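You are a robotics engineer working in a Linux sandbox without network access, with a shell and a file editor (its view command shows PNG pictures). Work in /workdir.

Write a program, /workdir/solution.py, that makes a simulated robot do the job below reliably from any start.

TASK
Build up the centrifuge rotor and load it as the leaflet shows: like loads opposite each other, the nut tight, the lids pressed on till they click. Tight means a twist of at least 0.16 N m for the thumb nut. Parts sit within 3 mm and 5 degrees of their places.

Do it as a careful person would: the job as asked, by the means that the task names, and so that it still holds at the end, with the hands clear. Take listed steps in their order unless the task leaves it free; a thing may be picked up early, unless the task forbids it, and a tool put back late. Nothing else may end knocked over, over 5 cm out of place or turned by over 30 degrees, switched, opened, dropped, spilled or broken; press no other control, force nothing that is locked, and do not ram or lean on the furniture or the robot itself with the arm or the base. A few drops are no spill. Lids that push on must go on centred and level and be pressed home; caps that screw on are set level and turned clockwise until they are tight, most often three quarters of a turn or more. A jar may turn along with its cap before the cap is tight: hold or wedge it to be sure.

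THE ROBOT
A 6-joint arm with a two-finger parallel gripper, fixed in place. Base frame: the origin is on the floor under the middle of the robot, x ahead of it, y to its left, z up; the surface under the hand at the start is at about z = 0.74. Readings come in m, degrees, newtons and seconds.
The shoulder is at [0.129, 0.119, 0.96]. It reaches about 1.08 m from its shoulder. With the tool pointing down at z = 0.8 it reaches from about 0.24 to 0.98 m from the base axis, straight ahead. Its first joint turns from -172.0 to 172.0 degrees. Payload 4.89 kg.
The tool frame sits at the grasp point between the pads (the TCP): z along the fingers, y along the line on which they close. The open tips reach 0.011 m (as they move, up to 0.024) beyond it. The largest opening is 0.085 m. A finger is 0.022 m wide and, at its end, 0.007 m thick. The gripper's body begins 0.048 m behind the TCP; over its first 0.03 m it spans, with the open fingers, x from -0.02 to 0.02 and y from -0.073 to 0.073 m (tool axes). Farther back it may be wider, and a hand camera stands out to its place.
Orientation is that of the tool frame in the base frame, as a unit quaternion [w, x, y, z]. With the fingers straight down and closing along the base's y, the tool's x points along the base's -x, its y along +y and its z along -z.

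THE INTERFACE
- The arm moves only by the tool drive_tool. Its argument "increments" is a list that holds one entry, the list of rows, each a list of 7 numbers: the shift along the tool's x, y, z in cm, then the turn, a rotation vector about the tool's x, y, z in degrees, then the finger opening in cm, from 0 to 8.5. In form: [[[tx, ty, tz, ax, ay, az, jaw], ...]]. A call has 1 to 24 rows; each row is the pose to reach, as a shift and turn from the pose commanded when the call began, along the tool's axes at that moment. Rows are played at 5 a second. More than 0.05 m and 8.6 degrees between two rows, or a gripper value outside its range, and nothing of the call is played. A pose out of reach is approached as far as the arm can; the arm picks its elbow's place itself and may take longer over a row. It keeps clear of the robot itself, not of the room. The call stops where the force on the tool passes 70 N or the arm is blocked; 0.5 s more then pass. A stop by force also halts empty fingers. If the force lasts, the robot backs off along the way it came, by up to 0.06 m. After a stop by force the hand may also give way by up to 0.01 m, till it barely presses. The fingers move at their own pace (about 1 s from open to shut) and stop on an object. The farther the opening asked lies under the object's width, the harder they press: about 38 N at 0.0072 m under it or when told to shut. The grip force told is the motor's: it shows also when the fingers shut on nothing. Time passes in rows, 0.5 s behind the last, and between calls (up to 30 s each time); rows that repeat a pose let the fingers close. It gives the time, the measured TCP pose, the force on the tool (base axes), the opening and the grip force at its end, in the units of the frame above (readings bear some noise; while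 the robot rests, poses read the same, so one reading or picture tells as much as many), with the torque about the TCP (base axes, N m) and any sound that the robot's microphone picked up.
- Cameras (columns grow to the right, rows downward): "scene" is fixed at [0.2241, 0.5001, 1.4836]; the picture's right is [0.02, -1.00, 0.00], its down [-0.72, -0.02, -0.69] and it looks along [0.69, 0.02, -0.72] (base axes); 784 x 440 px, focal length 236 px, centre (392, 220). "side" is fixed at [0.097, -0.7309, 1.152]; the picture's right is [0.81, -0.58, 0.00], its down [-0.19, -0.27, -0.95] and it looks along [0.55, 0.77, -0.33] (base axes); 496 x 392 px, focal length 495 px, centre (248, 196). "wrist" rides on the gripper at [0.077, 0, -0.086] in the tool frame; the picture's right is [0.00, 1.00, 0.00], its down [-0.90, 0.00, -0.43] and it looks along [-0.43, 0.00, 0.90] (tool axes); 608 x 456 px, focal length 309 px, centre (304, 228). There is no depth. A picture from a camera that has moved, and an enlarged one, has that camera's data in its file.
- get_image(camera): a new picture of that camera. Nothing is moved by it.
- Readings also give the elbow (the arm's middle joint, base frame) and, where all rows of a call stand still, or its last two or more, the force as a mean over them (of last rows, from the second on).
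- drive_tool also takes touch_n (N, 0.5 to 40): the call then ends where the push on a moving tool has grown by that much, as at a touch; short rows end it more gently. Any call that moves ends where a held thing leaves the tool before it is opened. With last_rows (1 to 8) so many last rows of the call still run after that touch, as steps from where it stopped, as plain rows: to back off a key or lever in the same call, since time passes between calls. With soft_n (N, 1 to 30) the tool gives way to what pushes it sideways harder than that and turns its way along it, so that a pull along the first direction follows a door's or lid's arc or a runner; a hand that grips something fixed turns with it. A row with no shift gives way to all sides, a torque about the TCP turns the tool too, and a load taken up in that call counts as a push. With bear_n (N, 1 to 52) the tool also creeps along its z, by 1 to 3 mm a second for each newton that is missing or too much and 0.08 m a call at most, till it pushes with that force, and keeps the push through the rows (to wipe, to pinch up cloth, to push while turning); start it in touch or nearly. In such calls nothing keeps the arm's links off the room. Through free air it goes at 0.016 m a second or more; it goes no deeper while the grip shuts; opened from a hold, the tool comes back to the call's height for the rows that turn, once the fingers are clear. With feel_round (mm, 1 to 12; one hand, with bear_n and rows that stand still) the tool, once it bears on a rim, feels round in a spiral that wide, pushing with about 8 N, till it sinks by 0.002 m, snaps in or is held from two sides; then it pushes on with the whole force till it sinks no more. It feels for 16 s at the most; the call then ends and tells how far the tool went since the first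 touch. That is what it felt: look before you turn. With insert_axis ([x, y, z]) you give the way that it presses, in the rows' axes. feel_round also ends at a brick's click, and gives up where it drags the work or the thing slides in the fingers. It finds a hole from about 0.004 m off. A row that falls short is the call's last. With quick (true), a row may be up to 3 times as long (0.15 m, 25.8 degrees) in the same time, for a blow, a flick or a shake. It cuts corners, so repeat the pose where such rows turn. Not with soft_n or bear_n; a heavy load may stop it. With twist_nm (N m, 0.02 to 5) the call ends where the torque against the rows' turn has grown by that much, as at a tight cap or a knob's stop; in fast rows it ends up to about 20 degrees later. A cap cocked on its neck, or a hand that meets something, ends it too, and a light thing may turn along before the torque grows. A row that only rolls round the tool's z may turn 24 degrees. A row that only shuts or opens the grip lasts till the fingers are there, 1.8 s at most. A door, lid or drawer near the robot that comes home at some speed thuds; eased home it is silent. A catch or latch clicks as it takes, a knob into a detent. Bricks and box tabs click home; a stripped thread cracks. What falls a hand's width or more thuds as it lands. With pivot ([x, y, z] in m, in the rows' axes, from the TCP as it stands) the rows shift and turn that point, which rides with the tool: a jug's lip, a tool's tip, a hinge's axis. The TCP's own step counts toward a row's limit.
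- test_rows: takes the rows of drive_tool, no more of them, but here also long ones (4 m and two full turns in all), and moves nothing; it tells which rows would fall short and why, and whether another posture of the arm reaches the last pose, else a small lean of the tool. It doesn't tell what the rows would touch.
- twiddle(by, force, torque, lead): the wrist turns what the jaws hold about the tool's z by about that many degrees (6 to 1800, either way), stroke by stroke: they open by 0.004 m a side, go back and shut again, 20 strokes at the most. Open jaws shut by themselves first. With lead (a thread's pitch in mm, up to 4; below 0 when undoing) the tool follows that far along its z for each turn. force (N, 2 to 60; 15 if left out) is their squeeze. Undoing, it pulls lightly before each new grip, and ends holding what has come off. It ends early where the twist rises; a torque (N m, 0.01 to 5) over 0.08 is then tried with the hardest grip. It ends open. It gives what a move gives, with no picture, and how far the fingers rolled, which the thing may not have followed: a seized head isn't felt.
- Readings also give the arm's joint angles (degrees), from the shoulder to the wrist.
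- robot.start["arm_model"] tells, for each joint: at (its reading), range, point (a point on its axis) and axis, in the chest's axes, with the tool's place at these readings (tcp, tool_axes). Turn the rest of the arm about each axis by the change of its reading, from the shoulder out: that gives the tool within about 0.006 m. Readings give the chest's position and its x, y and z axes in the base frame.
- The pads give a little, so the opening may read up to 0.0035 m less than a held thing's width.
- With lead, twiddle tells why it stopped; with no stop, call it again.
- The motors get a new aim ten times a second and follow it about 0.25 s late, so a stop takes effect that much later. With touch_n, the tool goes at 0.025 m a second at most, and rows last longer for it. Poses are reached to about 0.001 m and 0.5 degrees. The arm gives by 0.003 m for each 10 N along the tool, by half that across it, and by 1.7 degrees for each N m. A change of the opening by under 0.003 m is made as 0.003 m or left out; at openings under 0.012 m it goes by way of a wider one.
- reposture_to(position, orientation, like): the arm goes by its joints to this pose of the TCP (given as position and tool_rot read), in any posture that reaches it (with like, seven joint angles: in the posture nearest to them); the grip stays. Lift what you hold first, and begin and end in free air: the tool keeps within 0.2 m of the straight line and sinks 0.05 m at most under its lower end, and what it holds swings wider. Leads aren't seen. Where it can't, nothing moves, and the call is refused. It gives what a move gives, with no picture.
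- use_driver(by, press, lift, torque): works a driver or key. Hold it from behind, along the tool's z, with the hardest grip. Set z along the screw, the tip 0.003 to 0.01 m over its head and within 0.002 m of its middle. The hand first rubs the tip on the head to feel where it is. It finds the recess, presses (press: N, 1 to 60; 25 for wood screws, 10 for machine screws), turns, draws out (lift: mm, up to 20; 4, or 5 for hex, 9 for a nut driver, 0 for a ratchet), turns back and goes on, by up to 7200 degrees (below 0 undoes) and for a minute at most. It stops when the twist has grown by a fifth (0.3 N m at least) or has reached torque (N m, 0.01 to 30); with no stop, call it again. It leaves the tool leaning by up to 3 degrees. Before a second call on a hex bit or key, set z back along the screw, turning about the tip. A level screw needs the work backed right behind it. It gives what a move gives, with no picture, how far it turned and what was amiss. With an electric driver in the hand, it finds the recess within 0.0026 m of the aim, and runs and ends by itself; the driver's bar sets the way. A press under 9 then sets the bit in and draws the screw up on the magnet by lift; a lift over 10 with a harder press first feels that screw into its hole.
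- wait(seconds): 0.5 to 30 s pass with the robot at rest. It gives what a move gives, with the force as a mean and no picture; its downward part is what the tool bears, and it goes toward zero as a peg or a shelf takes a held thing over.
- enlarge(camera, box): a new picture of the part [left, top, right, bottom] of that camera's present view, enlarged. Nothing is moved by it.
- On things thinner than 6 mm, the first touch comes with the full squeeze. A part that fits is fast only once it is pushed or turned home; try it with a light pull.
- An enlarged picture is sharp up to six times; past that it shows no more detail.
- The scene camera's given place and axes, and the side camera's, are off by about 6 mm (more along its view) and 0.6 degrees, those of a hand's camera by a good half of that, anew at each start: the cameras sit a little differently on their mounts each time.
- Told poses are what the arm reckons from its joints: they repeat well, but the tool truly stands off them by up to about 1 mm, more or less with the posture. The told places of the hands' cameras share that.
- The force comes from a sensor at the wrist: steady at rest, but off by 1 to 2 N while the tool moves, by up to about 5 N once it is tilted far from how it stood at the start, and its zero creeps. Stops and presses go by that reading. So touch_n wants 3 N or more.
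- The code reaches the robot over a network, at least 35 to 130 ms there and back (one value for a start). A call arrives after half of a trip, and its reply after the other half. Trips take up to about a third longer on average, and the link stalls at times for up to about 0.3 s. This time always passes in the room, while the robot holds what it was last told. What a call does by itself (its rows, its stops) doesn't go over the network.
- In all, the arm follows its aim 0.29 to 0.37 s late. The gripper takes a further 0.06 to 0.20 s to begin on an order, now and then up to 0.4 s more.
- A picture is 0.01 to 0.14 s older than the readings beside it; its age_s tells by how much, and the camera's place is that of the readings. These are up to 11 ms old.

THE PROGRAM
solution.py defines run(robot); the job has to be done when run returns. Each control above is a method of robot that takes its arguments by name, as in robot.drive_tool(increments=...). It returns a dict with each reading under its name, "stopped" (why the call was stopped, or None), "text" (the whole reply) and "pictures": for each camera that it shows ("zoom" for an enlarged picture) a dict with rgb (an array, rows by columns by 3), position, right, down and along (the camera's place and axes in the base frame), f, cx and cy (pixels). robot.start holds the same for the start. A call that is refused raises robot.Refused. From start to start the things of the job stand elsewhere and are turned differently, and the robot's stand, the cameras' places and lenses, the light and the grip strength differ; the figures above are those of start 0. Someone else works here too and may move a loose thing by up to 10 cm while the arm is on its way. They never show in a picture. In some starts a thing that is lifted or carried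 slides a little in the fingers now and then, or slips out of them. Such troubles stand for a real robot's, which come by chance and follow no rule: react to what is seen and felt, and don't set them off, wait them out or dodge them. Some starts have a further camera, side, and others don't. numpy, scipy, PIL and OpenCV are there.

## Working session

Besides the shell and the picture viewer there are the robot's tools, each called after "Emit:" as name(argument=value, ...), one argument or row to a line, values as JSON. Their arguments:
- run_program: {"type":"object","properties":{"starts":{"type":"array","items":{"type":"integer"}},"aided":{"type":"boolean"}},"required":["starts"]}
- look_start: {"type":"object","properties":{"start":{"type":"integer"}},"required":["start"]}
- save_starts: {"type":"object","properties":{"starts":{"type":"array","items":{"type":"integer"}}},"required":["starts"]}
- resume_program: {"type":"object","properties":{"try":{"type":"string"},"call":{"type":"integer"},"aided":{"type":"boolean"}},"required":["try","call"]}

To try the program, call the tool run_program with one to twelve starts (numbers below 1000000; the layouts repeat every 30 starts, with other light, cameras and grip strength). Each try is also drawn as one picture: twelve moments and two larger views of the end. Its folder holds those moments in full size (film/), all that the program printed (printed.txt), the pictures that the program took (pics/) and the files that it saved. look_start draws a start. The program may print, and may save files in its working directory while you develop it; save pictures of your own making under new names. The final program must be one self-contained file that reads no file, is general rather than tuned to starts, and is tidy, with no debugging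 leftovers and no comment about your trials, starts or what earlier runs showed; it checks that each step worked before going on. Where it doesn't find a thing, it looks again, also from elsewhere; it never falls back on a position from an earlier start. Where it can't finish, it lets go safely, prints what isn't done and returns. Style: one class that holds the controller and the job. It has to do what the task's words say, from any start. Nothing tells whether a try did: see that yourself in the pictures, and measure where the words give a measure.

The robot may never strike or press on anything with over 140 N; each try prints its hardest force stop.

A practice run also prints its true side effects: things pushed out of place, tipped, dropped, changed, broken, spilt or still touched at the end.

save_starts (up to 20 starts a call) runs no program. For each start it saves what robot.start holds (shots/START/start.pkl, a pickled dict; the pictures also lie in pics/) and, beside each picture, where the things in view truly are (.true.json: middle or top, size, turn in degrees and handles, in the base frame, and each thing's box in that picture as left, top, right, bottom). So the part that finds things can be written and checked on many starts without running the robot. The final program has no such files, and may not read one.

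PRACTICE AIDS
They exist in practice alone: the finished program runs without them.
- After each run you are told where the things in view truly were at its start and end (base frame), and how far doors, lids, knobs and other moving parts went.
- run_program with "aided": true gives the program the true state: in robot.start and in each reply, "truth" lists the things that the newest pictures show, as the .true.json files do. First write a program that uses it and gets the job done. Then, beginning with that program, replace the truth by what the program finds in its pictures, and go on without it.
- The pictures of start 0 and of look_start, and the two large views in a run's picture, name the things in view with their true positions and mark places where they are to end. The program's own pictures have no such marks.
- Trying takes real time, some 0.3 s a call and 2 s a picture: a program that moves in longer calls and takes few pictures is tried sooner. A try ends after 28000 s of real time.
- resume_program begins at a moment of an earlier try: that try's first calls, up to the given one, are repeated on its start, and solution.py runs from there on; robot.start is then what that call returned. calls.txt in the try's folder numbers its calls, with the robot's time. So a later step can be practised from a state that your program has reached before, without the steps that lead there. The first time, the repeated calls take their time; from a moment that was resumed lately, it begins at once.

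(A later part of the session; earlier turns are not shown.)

```bash
cd /workdir; cat dev/p1_geom.py dev/p2_kinds.py
```

```text
import collections
import contextlib
import functools
import itertools
from types import SimpleNamespace as Record

import cv2
import numpy as np
from scipy import ndimage, optimize
from scipy.spatial.transform import Rotation

MM = 0.001
TABLE = 0.74
WIDEST = 0.085
UP = np.array([0.0, 0.0, 1.0])


# ---------------------------------------------------------------- poses (4 x 4 matrices, metres)

def shift(x=0.0, y=0.0, z=0.0):
    pose = np.eye(4)
    pose[:3, 3] = x, y, z
    return pose


def turn(axis, degrees):
    pose = np.eye(4)
    pose[:3, :3] = Rotation.from_euler(axis, degrees, degrees=True).as_matrix()
    return pose


def nudge(six):
    """The pose of a shift and a rotation vector."""
    pose = shift(*six[:3])
    pose[:3, :3] = Rotation.from_rotvec(six[3:]).as_matrix()
    return pose


def as_six(pose):
    return np.r_[pose[:3, 3], Rotation.from_matrix(pose[:3, :3]).as_rotvec()]


def inverse(pose):
    back = np.eye(4)
    back[:3, :3] = pose[:3, :3].T
    back[:3, 3] = -pose[:3, :3].T @ pose[:3, 3]
    return back


def carry(pose, points):
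    return np.asarray(points) @ pose[:3, :3].T + pose[:3, 3]


def dot(one, other):
    return np.einsum('...i,...i->...', one, other)


def unit(vectors):
    return vectors / np.sqrt(dot(vectors, vectors) + 1e-24)[..., None]


def heading(vector):
    return np.degrees(np.arctan2(vector[1], vector[0]))


def level(pose):
    """The pose without its tilt."""
    return shift(*pose[:3, 3]) @ turn('z', heading(pose[:, 0]))


def wrap(degrees, period=360.0):
    return (degrees + period / 2) % period - period / 2


# ---------------------------------------------------------------- shapes (given in millimetres)

def ring(z, half_x, half_y=None, radius=None, facets=6):
    """A level rectangle with rounded corners, or a circle if only half_x is given."""
    if half_y is None:
        angle = np.arange(32) * np.pi / 16
        return np.c_[half_x * np.cos(angle), half_x * np.sin(angle), np.full(32, z)]
    points = []
    for k, (sx, sy) in enumerate([(1, 1), (-1, 1), (-1, -1), (1, -1)]):
        for angle in (k + np.linspace(0, 1, facets + 1)) * np.pi / 2:
            points.append([sx * (half_x - radius) + radius * np.cos(angle),
                           sy * (half_y - radius) + radius * np.sin(angle), z])
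    return np.array(points)


def loft(rings, pose=np.eye(4), spacing=2.0, skip=(), painted=True):
    """Samples the edges of a surface that runs through the rings, but for the rings in skip.

    Each row holds a point, the edge's direction, the normals of the two faces that meet there,
    whether the edge is sharp (the others only show as outline), whether it has the part's colour,
    and the length that the sample stands for.
    """
    rings = np.array(rings, float) * MM
    following = np.roll(rings, -1, axis=1)
    sides = unit(np.cross(following[:-1] - rings[:-1], rings[1:] - rings[:-1]))
    caps = np.broadcast_to(UP, sides[:1].shape)
    faces = np.concatenate([-caps, sides, caps])
    rows = []

    def sample(start, end, one, other):
        length = np.linalg.norm(end - start)
        count = int(length / (spacing * MM) + 0.63) or 1
        for t in (np.arange(count) + 0.5) / count:
            rows.append([*(start + t * (end - start)), *((end - start) / length),
                         *one, *other, one @ other < 0.9, painted, length / count])

    for k, i in np.ndindex(rings.shape[:2]):
        if k not in skip:
            sample(rings[k, i], following[k, i], faces[k, i], faces[k + 1, i])
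        if k < len(sides) and np.linalg.norm(rings[k + 1, i] - rings[k, i]) > 2.6 * MM:
            sample(rings[k, i], rings[k + 1, i], sides[k, i - 1], sides[k, i])
    return moved(np.array(rows), pose)


def moved(edges, pose):
    edges = edges.copy()
    edges[:, :12] = (edges[:, :12].reshape(-1, 4, 3) @ pose[:3, :3].T).reshape(-1, 12)
    edges[:, :3] += pose[:3, 3]
    return edges


def block(x, y, z, pose=np.eye(4)):
    """A box as its pose and half sizes; each extent is a (low, high) pair or a half size."""
    low, high = np.array([e if np.ndim(e) else (-e, e) for e in (x, y, z)], float).T * MM
    return pose @ shift(*(low + high) / 2), (high - low) / 2


def placed(blocks, pose):
    return [(pose @ where, half) for where, half in blocks]


def behind(points, eye, blocks, grow=-0.3 * MM):
    """Which points the blocks hide from the eye."""
    if not blocks or not len(points):
        return np.zeros(len(points), bool)
    poses, halves = (np.array(column) for column in zip(*blocks))
    sights, offsets = unit(points - eye), poses[:, :3, 3] - eye
    middle = unit(sights.mean(0))
    spans = np.arcsin(np.minimum(np.linalg.norm(halves + 2 * MM, axis=1) / np.linalg.norm(offsets, axis=1), 1))
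    near = np.arccos(np.clip(unit(offsets) @ middle, -1, 1)) < spans + np.arccos((sights @ middle).min() - 1e-9)
    enter, leave = np.zeros((near.sum(), 1)), np.ones((near.sum(), 1))
    for axes, half in zip(poses[near, :3, :3].T, halves[near].T + grow):
        way = axes.T @ (points - eye).T + 1e-12
        centre, half = dot(axes.T, offsets[near])[:, None] / way, half[:, None] / np.abs(way)
        enter, leave = np.maximum(enter, centre - half), np.minimum(leave, centre + half)
    return (enter < leave).any(0)


def gap(points, blocks, far=0.05):
    """The least distance from the points to the blocks, up to far; below zero if inside."""
    least = far
    low, high = points.min(0), points.max(0)
    for pose, half in blocks:
        if np.linalg.norm(np.clip(pose[:3, 3], low, high) - pose[:3, 3]) < np.linalg.norm(half) + least:
            x, y, z = np.abs(pose[:3, :3].T @ (points - pose[:3, 3]).T) - half[:, None]
            outside = np.sqrt(sum(np.maximum(e, 0) ** 2 for e in (x, y, z)))
            least = min(least, (outside + np.minimum(np.maximum(np.maximum(x, y), z), 0)).min())
    return least


# ---------------------------------------------------------------- the parts (z up from the foot)

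def disc(radius, z):
    """Blocks that fill a cylinder."""
    return [block(0.92 * radius, 0.38 * radius, z, turn('z', a)) for a in (0, 45, 90, 135)]


def grounded(edges, pose):
    """The pose shifted so that the edges are centred on the z axis and reach down to zero."""
    points = carry(pose, edges[:, :3])
    low, high = points.min(0), points.max(0)
    return shift(*-(low + high)[:2] / 2, -low[2]) @ pose


def make_kind(name, count, paint, period, edges, solid, hull, rests=(), grips=(), clear=0.0):
    """A kind of part.

    It looks the same after a turn by period (0: any turn). Its solid blocks hide things, and its
    hull blocks are kept clear of. Rests are the turns in which it can lie, besides upright.
    Grips are pairs of a closing direction and a width, with the heights at which to take it.
    Clear is how far it is believed in without its colour showing.
    """
    edges = np.vstack(edges)
    return Record(name=name, count=count, paint=paint, period=period, edges=edges, solid=solid, hull=hull,
                  rests=[grounded(edges, rest) for rest in [np.eye(4), *rests]], grips=grips, clear=clear,
                  height=edges[:, 2].max(), radius=np.hypot(edges[:, 0], edges[:, 1]).max(),
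                  skin=np.unique(np.round(edges[:, :3] / 0.005), axis=0, return_index=True)[1])


def stand_kind():
    edges = [loft([ring(0, 95, 95, 2, 2), ring(10, 95, 95, 2, 2), ring(11, 94, 94, 1, 2)], spacing=6),
             loft([ring(11, 22), ring(15, 17), ring(46, 17)], skip=[1]),
             loft([ring(46, 7, 7, 1.6, 3), ring(76.7, 7, 7, 1.6, 3), ring(80, 5, 5, 0.1, 3)]),
             loft([ring(80, 4), ring(93, 4), ring(95, 3)], skip=[0, 1])]
    solid = [block(94, 94, (0, 11)), *disc(17, (11, 46)), block(6.5, 6.5, (46, 77)), block(3, 3, (80, 93))]
    hull = [block(95, 95, (0, 11)), block(17, 17, (11, 46)), block(7, 7, (46, 95))]
    return make_kind('stand', 1, 'plain', 90, edges, solid, hull)


def rotor_kind():
    half = [(75.2, 0), (81.1, 5.9), (81.1, 22), (73.5, 22), (70, 18.5), (70, 11.5),
            (62.2, 11.5), (62.2, 18.5), (58.7, 22)]
    outline = np.array(half + [(-x, z) for x, z in half[::-1]])
    arm = loft([np.c_[outline, np.full(len(outline), y)] for y in (29.9, 36.8)], turn('x', 90), 4)
    hub = loft([ring(12, 16, 16, 9.3), ring(35, 16, 16, 9.3), ring(36, 15, 15, 8.3),
                ring(36, 7.2, 7.2, 0.2), ring(34, 7.2, 7.2, 0.2)], skip=[0, 4])
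    y = (-36.8, -29.9)
    beam = [block(59, y, (0, 22)), block(75, y, (0, 11.5)),
            block((73, 81), y, (6, 22)), block((-81, -73), y, (6, 22))]
    quarters = [turn('z', a) for a in (0, 90, 180, 270)]
    solid = [b for q in quarters for b in placed(beam, q)]
    solid += [block(31, 31, (0, 12)), block(15.5, 11, (0, 35)), block(11, 15.5, (0, 35))]
    hull = [block(81.1, y, (0, 22), q) for q in quarters] + [block(31, 31, (0, 12)), block(16, 16, (0, 36))]
    return make_kind('rotor', 1, 'black', 90, [moved(arm, q) for q in quarters] + [hub], solid, hull,
                     [turn('x', 180)], [(0, 32, [27])])


def nut_kind():
    edges = [loft([ring(2, 4.4), ring(0, 4.4), ring(0, 15.1), ring(16, 15.1), ring(16, 4.4), ring(14, 4.4)],
                  skip=[0, 5])]
    return make_kind('nut', 1, 'yellow', 0, edges, disc(15, (0, 16)), disc(15.1, (0, 16)),
                     [turn('x', 90)], [(0, 30, [12])])


def bucket_kind():
    wall = [ring(z, 29 - inset, 20 - inset, 6 - inset)
            for z, inset in [(0, 1.6), (2, 0), (65.3, 0), (66.3, 1), (66.3, 2), (65.3, 3), (64, 3)]]
    pin = loft([ring(29, 3.5)[::2], ring(36.3, 3.5)[::2], ring(37, 2.8)[::2]],
               shift(z=0.0492) @ turn('y', 90), skip=[1])
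    return make_kind('bucket', 4, 'plain', 180, [loft(wall, spacing=3, skip=[6]), pin, moved(pin, turn('z', 180))],
                     [block(28, 19, (1, 63))], [block(29, 20, (0, 66.3)), block(37, 3.5, (45.7, 52.7))],
                     [turn('x', 90), turn('y', 80.3), turn('x', 180)],
                     [(90, 40, [61, 35]), (0, 58, [62, 30])])


def adapter_kind(paint, radius, holes):
    body = [ring(z, 25.55 - inset, 16.55 - inset, 2, 1) for z, inset in [(0, 1), (1.7, 0), (73, 0)]]
    bores = [loft([ring(73, radius + 4), ring(73, radius + 1), ring(72, radius), ring(70, radius)],
                  shift(x * MM), skip=[0, 3]) for x in holes]
    return make_kind(paint + ' adapter', 2, paint, 180, [loft(body, spacing=3), *bores],
                     [block(24.5, 15.5, (1, 71))], [block(25.6, 16.6, (0, 73))],
                     [turn('x', 90), turn('y', 90), turn('x', 180)],
                     [(90, 33, [72, 45]), (0, 51, [72, 45])])


def vial_kind(name, count, paint, body, cap, shoulder, height):
    crown = [ring(height - 1 + np.sin(a), cap - 1 + np.cos(a)) for a in np.linspace(0, np.pi / 2, 5)]
    edges = [loft([ring(0, body - 0.6), ring(0.6, body), ring(shoulder, body)], spacing=4, skip=[2], painted=False),
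             loft([ring(shoulder, cap), *crown])]
    return make_kind(name, count, paint, 0, edges, disc(cap, (shoulder, height - 1)) + disc(body, (1, shoulder)),
                     disc(cap, (0, height)), [turn('x', 89)],
                     [(0, 2 * cap, [height - 9]), (0, 2 * body, [60, 25])])


def lid_kind():
    rim = loft([ring(0, 32.2, 23.3, 7.8), ring(8, 32.2, 23.3, 7.8), ring(10.25, 29.9, 21, 5.6)])
    dome = loft([ring(10.25, 29.9, 21, 5.6), ring(55, 29.9, 21, 5.6), ring(57.2, 27.7, 18.8, 3.4)],
                spacing=4, skip=[0], painted=False)
    return make_kind('lid', 4, 'teal', 180, [rim, dome], [block(30.7, 21.8, (0.5, 8))],
                     [block(32.2, 23.3, (0, 10)), block(29.9, 21, (10, 57.2))],
                     [turn('x', 92.6), turn('y', 92.6), turn('x', 180)],
                     [(90, 42, [38]), (0, 60, [38, 30])], 0.75)


def rack_kind():
    holes = [(x, side * y, r) for x, y, r in [(-50.5, 26, 9.5), (-0.5, 26, 9.5), (51.5, 29, 13.5)]
             for side in (1, -1)]
    bores = [loft([ring(35, r + 3), ring(35, r), ring(33, r)], shift(x * MM, y * MM), skip=[0, 2])[::2]
             for x, y, r in holes]
    body = loft([ring(0, 75, 50, 0.5, 1), ring(35, 75, 50, 0.5, 1)], spacing=5)
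    return make_kind('rack', 1, 'plain', 360, [body, *bores], [block(74, 49, (0, 34))], [block(75, 50, (0, 35))])


STAND, ROTOR, NUT, BUCKET, LID, RACK = (
    stand_kind(), rotor_kind(), nut_kind(), bucket_kind(), lid_kind(), rack_kind())
BLUE, YELLOW = adapter_kind('blue', 8.5, [-12.5, 12.5]), adapter_kind('yellow', 13, [0])
TUBE = vial_kind('tube', 4, 'red', 8.05, 9.3, 87.4, 101)
BOTTLE = vial_kind('bottle', 2, 'green', 12.05, 13.6, 87.0, 100.3)
KINDS = [BLUE, YELLOW, BOTTLE, TUBE, ROTOR, LID, NUT, STAND, RACK, BUCKET]


def empty_seats():
    """The seats to fill, in the leaflet's order.

    Each has its pose on the part that fills another seat (or on the stand), the height above
    that pose at which the two first meet, and how far the tool may lean there.
    """
    def seat(kind, on, pose, entry, lean=47):
        return Record(kind=kind, on=on, pose=pose, entry=entry, lean=lean, part=None, done=False)

    rotor = seat(ROTOR, None, shift(z=0.046), 0.049)
    nut = seat(NUT, rotor, shift(z=0.045), 0.004)
    buckets = [seat(BUCKET, rotor, turn('z', a) @ shift(0, 0.0661, -0.0343), 0.057, 17) for a in (0, 180, 90, 270)]
    adapters = [seat(kind, bucket, shift(z=0.0036), 0.063, 17)
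                for kind, bucket in zip((BLUE, BLUE, YELLOW, YELLOW), buckets)]
    tubes = [seat(TUBE, adapter, shift(x, 0, 0.0059), 0.067) for adapter in adapters[:2] for x in (-0.0125, 0.0125)]
    bottles = [seat(BOTTLE, adapter, shift(z=0.0059), 0.067) for adapter in adapters[2:]]
    lids = [seat(LID, bucket, shift(z=0.0597), 0.017, 17) for bucket in buckets]
    return [rotor, nut, *buckets, *adapters, *tubes, *bottles, *lids]
```

```bash
cd /workdir; cat dev/p3_view.py dev/p4_arm.py
```

```text
# ---------------------------------------------------------------- pictures

def camera_pose(picture):
    pose = shift(*picture['position'])
    pose[:3, :3] = Rotation.from_matrix(np.c_[picture['right'], picture['down'], picture['along']]).as_matrix()
    return pose


def project(view, points):
    local = carry(inverse(view.pose), points)
    depth = np.maximum(local[..., 2], 1e-3)
    return view.f * local[..., :2] / depth[..., None] + view.centre, depth


def rays(view, pixels):
    flat = (np.asarray(pixels, float) - view.centre) / view.f
    return np.concatenate([flat, np.ones(flat.shape[:-1] + (1,))], -1) @ view.pose[:3, :3].T


def softened(view, sigma):
    grade = max(-1, int(round(2 * np.log2(sigma))))
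    if grade not in view.made:
        view.made[grade] = cv2.GaussianBlur(view.rgb * np.uint16(64), (0, 0), 2 ** (grade / 2))
    return view.made[grade]


def read(image, pixels):
    pixels = (pixels - 0.5).astype(np.float32)
    return cv2.remap(image, pixels[..., 0], pixels[..., 1], cv2.INTER_LINEAR,
                     borderMode=cv2.BORDER_REPLICATE)


def in_frame(view, pixels, margin=3):
    return ((pixels > margin) & (pixels < np.array(view.rgb.shape[1::-1]) - margin)).all(-1)


def showing(view, shape, pose, others=()):
    """Indices of the shape's edge samples that the view should show."""
    edges = shape.edges
    middle, depth = project(view, carry(pose, [0, 0, shape.height / 2]))
    if not in_frame(view, middle, -2 * view.f * np.hypot(shape.radius, shape.height / 2) / depth):
        return np.zeros(0, int)
    eye = carry(inverse(pose), view.pose[:3, 3])
    sight = unit(eye - edges[:, :3])
    one, other = dot(sight, edges[:, 6:9]), dot(sight, edges[:, 9:12])
    outline = one * other < 0
    crease = (edges[:, 12] > 0) & (np.minimum(one, other) > 0)
    end_on = np.abs(dot(sight, edges[:, 3:6])) > 0.97
    index = np.flatnonzero((outline | crease) & ~end_on)
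    index = index[in_frame(view, project(view, carry(pose, edges[index, :3]))[0])]
    index = index[~behind(edges[index, :3], eye, shape.solid)]
    return index[~behind(carry(pose, edges[index, :3]), view.pose[:3, 3], others, 0.7 * MM)]


def match_edges(view, edges, reach):
    """Looks across each edge sample, as far as reach (m), for a step in the picture.

    Gives the pixels, their normals, the step's offset along them, its weight, and the
    metres to a pixel.
    """
    pixels, depth = project(view, edges[:, :3])
    along = unit(project(view, edges[:, :3] + 1e-4 * edges[:, 3:6])[0] - pixels)
    across = along[:, ::-1] * [1, -1]
    scale = depth / view.f
    span = max(reach / np.median(scale), 2.0)
    step = max(span / 7, 0.6)
    offsets = np.arange(-10, 11) * step
    image = softened(view, max(0.8 * step, 0.8))
    line = pixels[:, None] + offsets[:, None] * across[:, None]
    tracks = [read(image, line + k * 2 * step * along[:, None]) * (1.8 / view.white.mean()) for k in (-1, 0, 1)]
    profile = sum(tracks) / 3
    change, drift = profile[:, 2:] - profile[:, :-2], (tracks[2] - tracks[0])[:, 2:-2]
    slope = np.sqrt(dot(change, change))
    faint = 1.5 + np.percentile(slope, 25)
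    before, middle, after = slope[:, :-2], slope[:, 1:-1], slope[:, 2:]
    peak = (middle >= before) & (middle > after)
    place = offsets[2:-2] + step * 0.5 * (before - after) / np.minimum(before - 2 * middle + after, -1e-6)
    strength = peak * middle ** 2 / (middle ** 2 + faint ** 2 + 1.5 * dot(drift, drift))
    best = (strength * middle ** 0.3 * np.exp(-np.minimum((place / span) ** 2, 9))).argmax(1)
    rows = np.arange(len(best))
    weight = strength[rows, best]
    return pixels, across, np.where(weight > 0, place[rows, best], span), weight, scale



# ---------------------------------------------------------------- the arm and its hand

def hand_at(x, y, z, yaw, lean=0.0):
    """The tool pointing down, turned by yaw and leaning about its closing axis."""
    return shift(x, y, z) @ turn('z', yaw) @ turn('y', 180 + lean)


def measure_arm(start):
    """The link lengths and joint ranges, from the arm's own model."""
    model = start['arm_model']
    base, shoulder, _, elbow, wrist, knuckle, flange = np.array(model['point'])
    side, reach, spin = np.array(model['axis'])[[1, 5, 6]]
    centre = knuckle + reach * ((flange - knuckle) @ reach)
    return Record(foot=base + start['chest position'], side=(knuckle - base) @ side,
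                  upper=np.linalg.norm(np.cross(elbow - shoulder, side)),
                  fore=np.linalg.norm(np.cross(wrist - elbow, side)),
                  wrist=np.linalg.norm(centre - knuckle), hand=(model['tcp'] - centre) @ spin,
                  limits=np.delete(np.array(model['range']), 2, axis=0))


def joints_for(arm, tool):
    """The six joint angles (degrees) for a tool pose, elbow up; None if it is out of reach."""
    centre = tool[:3, 3] - arm.hand * tool[:3, 2] - arm.foot
    radius = np.hypot(*centre[:2])
    if radius < arm.side + 0.05:
        return None
    swing = np.arctan2(centre[1], centre[0]) - np.arcsin(arm.side / radius)
    out = np.array([np.cos(swing), np.sin(swing), 0.0])
    side = np.array([-out[1], out[0], 0.0])
    link = unit(np.cross(tool[:3, 2], side))
    wrist = centre - arm.wrist * link
    span = np.array([wrist @ out, wrist[2]])
    bend = (span @ span - arm.upper ** 2 - arm.fore ** 2) / (2 * arm.upper * arm.fore)
    if abs(bend) > 1:
        return None
    bend = np.arccos(bend)
    lift = np.arctan2(*span) - np.arctan2(arm.fore * np.sin(bend), arm.upper + arm.fore * np.cos(bend))
    return np.degrees([swing, lift, bend, lift + bend + np.arctan2(link[2], link @ out),
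                       np.arccos(np.clip(tool[:3, 2] @ side, -1, 1)),
                       np.arctan2(link @ tool[:3, 1], -link @ tool[:3, 0])])


def posture(arm, angles):
    """The tool pose at these joint angles, and the chain of points from elbow to wrist."""
    swing, lift, bend, tip, tilt, spin = np.radians(angles)
    out = np.array([np.cos(swing), np.sin(swing), 0.0])
    side = np.array([-out[1], out[0], 0.0])
    link = np.cos(tip - lift - bend) * out + np.sin(tip - lift - bend) * UP
    elbow = arm.foot + arm.upper * (np.sin(lift) * out + np.cos(lift) * UP)
    wrist = elbow + arm.fore * (np.sin(lift + bend) * out + np.cos(lift + bend) * UP)
    centre = wrist + arm.side * side + arm.wrist * link
    z = np.cos(tilt) * side + np.sin(tilt) * np.cross(side, link)
    x = -np.cos(spin) * link - np.sin(spin) * np.cross(z, link)
    tool = shift(*centre + arm.hand * z)
    tool[:3, :3] = np.c_[x, np.cross(z, x), z]
    return tool, np.array([elbow, wrist, wrist + arm.side * side, centre])


def rows_between(start, goal, step=0.045):
    """How many rows it takes from one pose to another, with at most step (m) and 8 degrees to a row."""
    six = as_six(inverse(start) @ goal)
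    return max(np.linalg.norm(six[:3]) / step, np.degrees(np.linalg.norm(six[3:])) / 8)


def line(start, goal, step=0.045):
    six, count = as_six(inverse(start) @ goal), int(rows_between(start, goal, step)) + 1
    return [start @ nudge(six * k / count) for k in range(1, count + 1)]


def arc(arm, start, goal):
    """The poses of the way on which all joints turn evenly."""
    ends = joints_for(arm, start), joints_for(arm, goal)
    way = [posture(arm, angles)[0] for angles in np.linspace(*ends, 9)]
    count = 8 * max(map(rows_between, way, way[1:]))
    return [posture(arm, angles)[0] for angles in np.linspace(*ends, int(count) + 2)[1:]]


def lean_of(tool):
    return np.degrees(np.arccos(np.clip(-tool[2, 2], -1, 1)))


def tip_reach(width):
    """How far the finger tips reach beyond the tool's origin at this opening."""
    return np.sqrt(0.0565 ** 2 - (width / 2 - 0.005) ** 2) - 0.0314


def hand_blocks(width):
    """The hand in the tool frame: pads first, then links, palm, body and camera."""
    h, t = width / 2 / MM, tip_reach(width) / MM
    finger = [(11, (h, h + 6.5), (t - 37.5, t)), (7.5, (h + 6.5, h + 13.5), (t - 45, t - 6)),
              (14, (h, h + 32), (t - 60, t - 38)), (19.5, (20, 61 + 12 * h / 42.5), (-95, t - 55))]
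    return [block(*sizes, turn('z', a)) for sizes in finger for a in (0, 180)] + [
        block(20, 42, (-100, -48)), block(36, 36, (-220, -97)),
        block((-57, -33), 15, (-122, -78)), block((62, 100), 13, (-118, -78))]


@functools.lru_cache(None)
def hand_points(millimetres):
    """Points all over the hand at this opening."""
    points = []
    for pose, half in hand_blocks(millimetres * MM):
        spacing = 0.007 if half.min() < 0.005 else 0.016
        grid = np.array(list(itertools.product(*[np.linspace(-1, 1, int(2 * h / spacing) + 2) for h in half])))
        points.append(carry(pose, grid[np.abs(grid).max(1) == 1] * half))
    return np.vstack(points)


@functools.lru_cache(None)
def holds_for(name):
    """The ways to hold a kind of part: the tool's pose in the part's frame, widths and a cost."""
    kind, holds = next(kind for kind in KINDS if kind.name == name), []
    for rank, (closing, width, heights) in enumerate(kind.grips):
        for (order, height), lean, bite in itertools.product(enumerate(heights), range(-165, 181, 15), (8, 4, 0)):
            tool = (hand_at(0, 0, height * MM, closing - 90, lean) @ shift(z=bite * MM - tip_reach(width * MM)))
            openings = [opening for opening in (round(width) + extra for extra in (18, 11, 7))
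                        if gap(carry(tool, hand_points(opening)), kind.hull) > 1.0 * MM
                        and gap(carry(tool @ shift(z=-0.02), hand_points(opening)), kind.hull) > 1.0 * MM]
            if openings:
                holds.append(Record(tool=tool, width=round(width), openings=openings,
                                    cost=1.5 * rank + 0.5 * order + (8 - bite) / 4))
    return holds
```

```bash
cd /workdir; cat dev/p5_find.py
```

```text
# ---------------------------------------------------------------- fitting shapes to pictures

HUES = {'red': (0, 20, 0.4), 'yellow': (45, 19, 0.45), 'green': (135, 27, 0.33),
        'teal': (186, 20, 0.2), 'blue': (222, 17, 0.4)}


def tint(view, paint):
    """Where a view shows one of the parts' colours, as 0 or 255."""
    if paint not in view.made:
        balanced = cv2.GaussianBlur(view.rgb, (0, 0), 0.7) / view.white.astype(np.float32)
        hue, sat, value = cv2.split(cv2.cvtColor(balanced, cv2.COLOR_RGB2HSV))
        masks = {name: (np.abs((hue + 180 - middle) % 360 - 180) < half) & (sat > least) & (value > 0.16)
                 for name, (middle, half, least) in HUES.items()}
        masks['black'] = (value < 0.36) & ((sat < 0.35) | (value < 0.16))
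        masks['plain'] = (value > 0.3) & (sat < 0.2)
        for name, mask in masks.items():
            view.made[name] = cv2.dilate(mask * np.uint8(255), np.ones((3, 3))) & unhidden(view)
    return view.made[paint]


def unhidden(view):
    """Where the hand leaves the view free, as 0 or 255."""
    if 'free' not in view.made:
        rows, cols = view.rgb.shape[:2]
        eye, pixels = view.pose[:3, 3], np.mgrid[4:cols:8, 4:rows:8].T
        hidden = behind(eye + rays(view, pixels).reshape(-1, 3), eye, view.hand, 2 * MM)
        view.made['free'] = cv2.resize(~hidden.reshape(pixels.shape[:2]) * np.uint8(255), (cols, rows))
    return view.made['free']


def edge_runs(view):
    """How the edges in a view run if they are level, as the cosine and sine of twice the angle."""
    if 'runs' not in view.made:
        rows, cols = view.rgb.shape[:2]
        picture = cv2.GaussianBlur(view.rgb.astype(np.float32), (0, 0), 0.7)
        u, v = ((np.arange(n, dtype=np.float32) + 0.5 - float(c)) / float(view.f)
                for n, c in zip((cols, rows), view.centre))
        du, dv = cv2.Sobel(picture, -1, 1, 0), cv2.Sobel(picture, -1, 0, 1)
        dx, dy = (du * (a - c * u[None, :, None]) + dv * (b - c * v[:, None, None])
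                  for a, b, c in view.pose[:2, :3].tolist())
        runs = cv2.merge([np.einsum('ijk,ijk->ij', a, b) for a, b in ((dx + dy, dx - dy), (dx, 2 * dy))])
        runs /= (np.einsum('ijk,ijk->ij', dx, dx) + np.einsum('ijk,ijk->ij', dy, dy)
                 + float(0.2 * view.white.mean()) ** 2)[..., None]
        runs = cv2.GaussianBlur(runs, (0, 0), 1.6 * MM * view.f / (view.pose[2, 3] - TABLE))
        view.made['runs'] = runs * (unhidden(view) > 0)[..., None]
    return view.made['runs']


def warped(view, image, origin, right, down, size):
    """An image of the view, laid on the plane grid with this origin and these steps."""
    lens = np.array([[view.f, 0, view.centre[0] - 0.5], [0, view.f, view.centre[1] - 0.5], [0, 0, 1]])
    matrix = lens @ view.pose[:3, :3].T @ np.c_[right, down, origin - view.pose[:3, 3]]
    return cv2.warpPerspective(image, matrix, size, flags=cv2.INTER_LINEAR | cv2.WARP_INVERSE_MAP)


def misfit(view, kind, pose, reach, others):
    """For each edge sample in view: its point, the way it is pulled, how far, and the weight."""
    edges = moved(kind.edges[showing(view, kind, pose, view.hand + others)], pose)
    if len(edges) < 12:
        return None
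    pixels, across, offset, strength, scale = match_edges(view, edges, reach)
    local = carry(inverse(view.pose), edges[:, :3])
    pull = np.c_[across, -(across * local[:, :2]).sum(1) / local[:, 2]] @ view.pose[:3, :3].T
    miss = offset * scale
    length = edges[:, 14] * np.linalg.norm(np.cross(edges[:, 3:6], unit(edges[:, :3] - view.pose[:3, 3])), axis=1)
    weight = strength * length / max(0.02, length.sum() / 6) / (1 + (miss / np.maximum(reach / 2, scale)) ** 2) ** 2
    blur = np.hypot(0.4 * MM, 0.8 * scale)
    return Record(points=edges[:, :3], pixels=pixels, across=across, painted=edges[:, 13] > 0, length=length,
                  pull=pull, miss=miss, weight=4 * weight / blur ** 2, scale=scale, blur=blur,
                  met=strength * np.exp(-(miss / blur) ** 2))


def distinct_length(found):
    """The length that each sample stands for, shared out where several edges fall on one line."""
    apart = (found.pixels[:, None] - found.pixels) * found.scale[:, None, None]
    across = dot(apart, found.across[:, None])
    along = np.sqrt(np.abs(dot(apart, apart) - across ** 2))
    near = np.exp(-(across / (2 * found.blur[:, None])) ** 2) * np.maximum(0, 1 - along / 0.006)
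    return found.length / np.maximum(1, near @ found.length / 0.006)


def spread(x, y, z, about_x, about_y, about_z):
    """What is expected of a pose's error (mm, degrees), as a covariance."""
    return np.diag(np.r_[np.array([x, y, z]) * MM, np.radians([about_x, about_y, about_z])] ** 2)


ON_TABLE = spread(20, 20, 0.01, 0.01, 0.01, 30)
AS_LYING = spread(8, 8, 0.2, 0.3, 0.3, 15)
AS_TUMBLED = spread(8, 8, 5, 10, 10, 15)
AS_FITTED = spread(3, 3, 0.2, 0.3, 0.3, 3)
AS_HELD = spread(0.5, 0.5, 0.5, 1.0, 0.3, 1.0)
CHANCE = 0.2                               # the share of edges that clutter shows anyway


def fit(kind, pose, views, others, prior=ON_TABLE, frame=None, reaches=(4, 3, 2, 1.2, 0.8)):
    """The pose near the given one at which the kind's edges best meet those in the views."""
    frame = shift(*middle_of(kind, pose)) if frame is None else frame
    local, six, firmness = inverse(frame) @ pose, np.zeros(6), np.linalg.inv(prior)
    for reach in reaches:
        matrix, vector = firmness.copy(), -firmness @ six
        for found in filter(None, (misfit(view, kind, pose, reach * MM, others) for view in views)):
            pull = found.pull @ frame[:3, :3]
            rows = np.c_[pull, np.cross(carry(inverse(frame), found.points), pull)]
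            matrix += rows.T @ (rows * found.weight[:, None])
            vector += rows.T @ (found.weight * found.miss)
        six = as_six(nudge(np.linalg.solve(matrix, vector)) @ nudge(six))
        pose = frame @ nudge(six) @ local
    return pose


def support(kind, pose, views, others, coloured=False):
    """How well the views bear out the kind at this pose.

    Gives the share of its edges that they show, less if asked and the colour is wrong, the
    length of these edges, and a rating that grows with both.
    """
    met = total = shown = painted = count = 1e-9
    for view in views:
        found = misfit(view, kind, pose, 1.0 * MM, others)
        if found:
            length = distinct_length(found)
            met, total, count = met + found.met @ length, total + length.sum(), count + 1
            if coloured:
                shown += read(tint(view, kind.paint), found.pixels[None])[0] / 255 @ (found.painted * length)
                painted += found.painted @ length
    met *= np.clip(shown / (0.35 * painted), kind.clear, 1)
    return Record(kind=kind, pose=pose, share=met / (total + 0.001), length=total + 0.001,
                  rating=(met - CHANCE * total) / np.sqrt(count))


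def best_fit(kind, starts, views, others, prior, frame=None):
    """The best share of edges shown and its pose, from pairs of a handicap and a pose to begin at."""
    best, rank, usual = None, -1, None
    for handicap, start in starts:
        if rank < 0.95 - 5 * handicap:
            found = support(kind, fit(kind, start, views, others, prior, frame), views, others)
            usual = usual or found.length
            value = CHANCE + (found.share - CHANCE) * min(found.length / usual, 1.5) - handicap
            if value > rank:
                best, rank = found, value
    return best.share, best.pose


def middle_of(kind, pose):
    return carry(pose, [0, 0, kind.height / 2])


def end_for_end(kind, pose):
    """A part's pose with its top where its foot is."""
    middle = middle_of(kind, pose)
    if abs(pose[2, 2]) < 0.5:
        return shift(*middle) @ turn('z', 180) @ shift(*-middle) @ pose
    return pose @ shift(z=kind.height) @ turn('x', 180)


CELL, RISE = 0.003, 0.005


def patch_of(views, low, high):
    """The part of the table between two corners, as these views show it."""
    size = tuple(int(count) for count in (np.array(high) - low) / CELL)
    return Record(views=views, low=np.array(low), size=size, maps={})


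def level_map(patch, storey, name):
    """The mean of the views' edge runs, or of a colour, at a height over a patch of the table."""
    if (storey, name) not in patch.maps:
        grid = np.r_[patch.low, TABLE + storey * RISE], [CELL, 0, 0], [0, CELL, 0], patch.size
        total = np.zeros(patch.size[::-1] + (1 + (name == 'runs'),), np.float32)
        for view in patch.views:
            image = edge_runs(view) if name == 'runs' else unhidden(view) if name == 'free' else tint(view, name)
            cv2.accumulate(warped(view, image, *grid), total)
        layers = cv2.split(total)
        if name != 'free':
            count = level_map(patch, storey, 'free')[0] + 80
            layers = [layer * (255 if name == 'runs' else 1) / count for layer in layers]
        patch.maps[storey, name] = layers
    return patch.maps[storey, name]


def guesses(patch, kind, rest):
    """Scores and poses, the likeliest first, for a kind that rests on the patch in the given way."""
    above = Record(pose=shift(z=3) @ turn('x', 180), f=100, centre=np.array([50, 50]), rgb=np.zeros((100, 100)))
    edges = moved(kind.edges[showing(above, kind, rest)], rest)
    edges = edges[np.unique(np.round(edges[:, :3] / (kind.radius / 5 + MM)), axis=0, return_index=True)[1]]
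    painted = edges[edges[:, 13] > 0]
    painted = painted[::len(painted) // 12 + 1]
    span = (kind.period or 1) if abs(rest[2, 2]) > 0.9 else 360
    extent = np.hypot(edges[:, 0], edges[:, 1]).max()
    pad = int(extent / CELL) + 2
    height, width = patch.size[1] - 2 * pad, patch.size[0] - 2 * pad

    def window(edge, name):
        col, row = np.round(edge[:2] / CELL).astype(int) + pad
        return [layer[row:row + height, col:col + width] for layer in level_map(patch, round(edge[2] / RISE), name)]

    best, best_yaw, score, colour = np.zeros((4, height, width), np.float32)
    for yaw in np.linspace(0, span, int(np.radians(span) * extent / 0.006) + 1, endpoint=False):
        score[:] = colour[:] = 0
        for edge in moved(edges, turn('z', yaw)):
            angle = 2 * np.arctan2(edge[3], -edge[4])
            for layer, factor in zip(window(edge, 'runs'), (np.cos(angle), np.sin(angle))):
                cv2.scaleAdd(layer, factor / len(edges), score, score)
        for edge in moved(painted, turn('z', yaw)):
            cv2.scaleAdd(window(edge, kind.paint)[0], 1 / (0.6 * len(painted)), colour, colour)
        score *= np.clip(colour, kind.clear, 1, out=colour)
        best_yaw[score > best] = yaw
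        np.maximum(best, score, out=best)
    peaks = np.argwhere((best == cv2.dilate(best, np.ones((7, 7)))) & (best > 0.1))
    for row, col in sorted(peaks.tolist(), key=lambda peak: -best[tuple(peak)])[:60]:
        x, y = patch.low + (np.array([col, row]) + pad) * CELL
        yield best[row, col], shift(x, y, TABLE) @ turn('z', best_yaw[row, col]) @ rest


def raised_points(one, other):
    """Points above the table that two views from side by side both show clearly."""
    base = other.pose[:3, 3] - one.pose[:3, 3]
    right = unit(base)
    down = unit(np.cross(right, UP))
    ahead, f, size = np.cross(right, down), 260, (760, 480)
    corner = ahead - (size[0] * right + size[1] * down) / (2 * f)
    greys, frees = ([warped(view, image(view), view.pose[:3, 3] + corner, right / f, down / f, size)
                     for view in (one, other)]
                    for image in (lambda view: cv2.cvtColor(view.rgb, cv2.COLOR_RGB2GRAY), unhidden))
    least = int(f * np.linalg.norm(base) / (one.pose[2, 3] - TABLE + 0.9))
    matcher = cv2.StereoBM_create(80, 11)
    matcher.setMinDisparity(least)
    matcher.setTextureThreshold(900)
    matcher.setUniquenessRatio(25)
    matcher.setDisp12MaxDiff(1)
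    matcher.setSpeckleWindowSize(60)
    matcher.setSpeckleRange(12)
    disparity = matcher.compute(*greys) / 16
    frees = [cv2.erode(free, np.ones((15, 15))) > 200 for free in frees]
    rows, cols = np.nonzero((disparity > least) & frees[0])
    disparity = disparity[rows, cols]
    points = one.pose[:3, 3] + ((corner + (cols[:, None] * right + rows[:, None] * down) / f)
                                * (f * np.linalg.norm(base) / disparity)[:, None])
    return points[frees[1][rows, cols - disparity.astype(int)] & (points[:, 2] > TABLE + 0.025)]


def solids(things):
    return [piece for thing in things for piece in placed(thing.kind.solid, thing.pose)]


def hulls(things):
    return [piece for thing in things for piece in placed(thing.kind.hull, thing.pose)]


def skin(kind, pose):
    return carry(pose, kind.edges[kind.skin, :3])


def clearance(kind, pose, things):
    """The room between a part at this pose and the things; below zero if they overlap."""
    def body(kind, pose):
        return np.vstack([skin(kind, pose), *[where[:3, 3] for where, _ in placed(kind.hull, pose)]])

    def racked(kind, pose, other):
        return other is RACK and not kind.period and pose[2, 2] > 0.9

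    near = [thing for thing in things
            if np.linalg.norm(thing.pose[:2, 3] - pose[:2, 3]) < thing.kind.radius + kind.radius + 0.13
            and not racked(kind, pose, thing.kind) and not racked(thing.kind, thing.pose, kind)]
    return min([gap(body(kind, pose), hulls(near)),
                *[gap(body(thing.kind, thing.pose), placed(kind.hull, pose)) for thing in near]])


def as_laid_out(kind):
    """How a kind is most likely found: lids on their side, tubes in the rack, all else upright."""
    return [shift(z=0.005)] if kind is TUBE else [kind.rests[kind is LID]]


def lying_flat(kind):
    return kind.rests + as_laid_out(kind) * (kind is TUBE)


def tumbled(kind):
    """The ways in which a part that fell may lie: flat or leaning, on the table or on other things."""
    if not kind.grips:
        return []
    leaning = [grounded(kind.edges, turn('x', tip) @ turn('z', spin)) for tip in range(15, 180, 15)
               for spin in np.linspace(0, kind.period, int(kind.period / 22 * np.sin(np.radians(tip))) + 1, False)]
    return ([shift(z=z) @ rest for z in (0, 0.011, 0.035, 0.068, 0.088) for rest in kind.rests]
            + [shift(z=z) @ rest for z in (0, 0.011, 0.035) for rest in leaning])


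def camera_mount(mount, views, marks):
    """The hand camera's place in the tool frame on which the views agree about the marks' tops.

    Gives the mount and the typical disagreement that is left (m).
    """
    tops = np.array([carry(mark.pose, [0, 0, mark.kind.height]) for mark in marks])
    sightings = []
    for view, (k, mark) in itertools.product(views, enumerate(marks)):
        others = solids(other for other in marks if other is not mark)
        shown = len(showing(view, mark.kind, mark.pose, view.hand + others))
        if shown > 0.8 * len(showing(view, mark.kind, mark.pose)) > 30:
            prior = spread(30, 30, 12, 1, 1, 10)
            pose = fit(mark.kind, mark.pose, [view], others, prior, reaches=(8, 6, 4, 3, 2, 1.2))
            if support(mark.kind, pose, [view], others, True).share > 0.4:
                top = carry(inverse(view.pose), carry(pose, [0, 0, mark.kind.height]))
                sightings.append((inverse(view.tool), k, top[:2] / top[2]))
    if len(sightings) < 12:
        return mount, np.inf
    backs, index, seen = (np.array(column) for column in zip(*sightings))

    def misses(x):
        points = np.c_[tops[:, :2] + x[6:].reshape(-1, 2) * MM, tops[:, 2], np.ones(len(tops))][index]
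        local = np.einsum('nij,nj->ni', inverse(mount @ nudge(x[:6] * MM)) @ backs, points)
        return np.r_[((local[:, :2] / local[:, 2:3] - seen) / 0.001).ravel(), x[:6] / 10]

    best = optimize.least_squares(misses, np.zeros(6 + 2 * len(marks)), loss='soft_l1')
    return mount @ nudge(best.x[:6] * MM), np.median(np.abs(best.fun)) * 0.001
```

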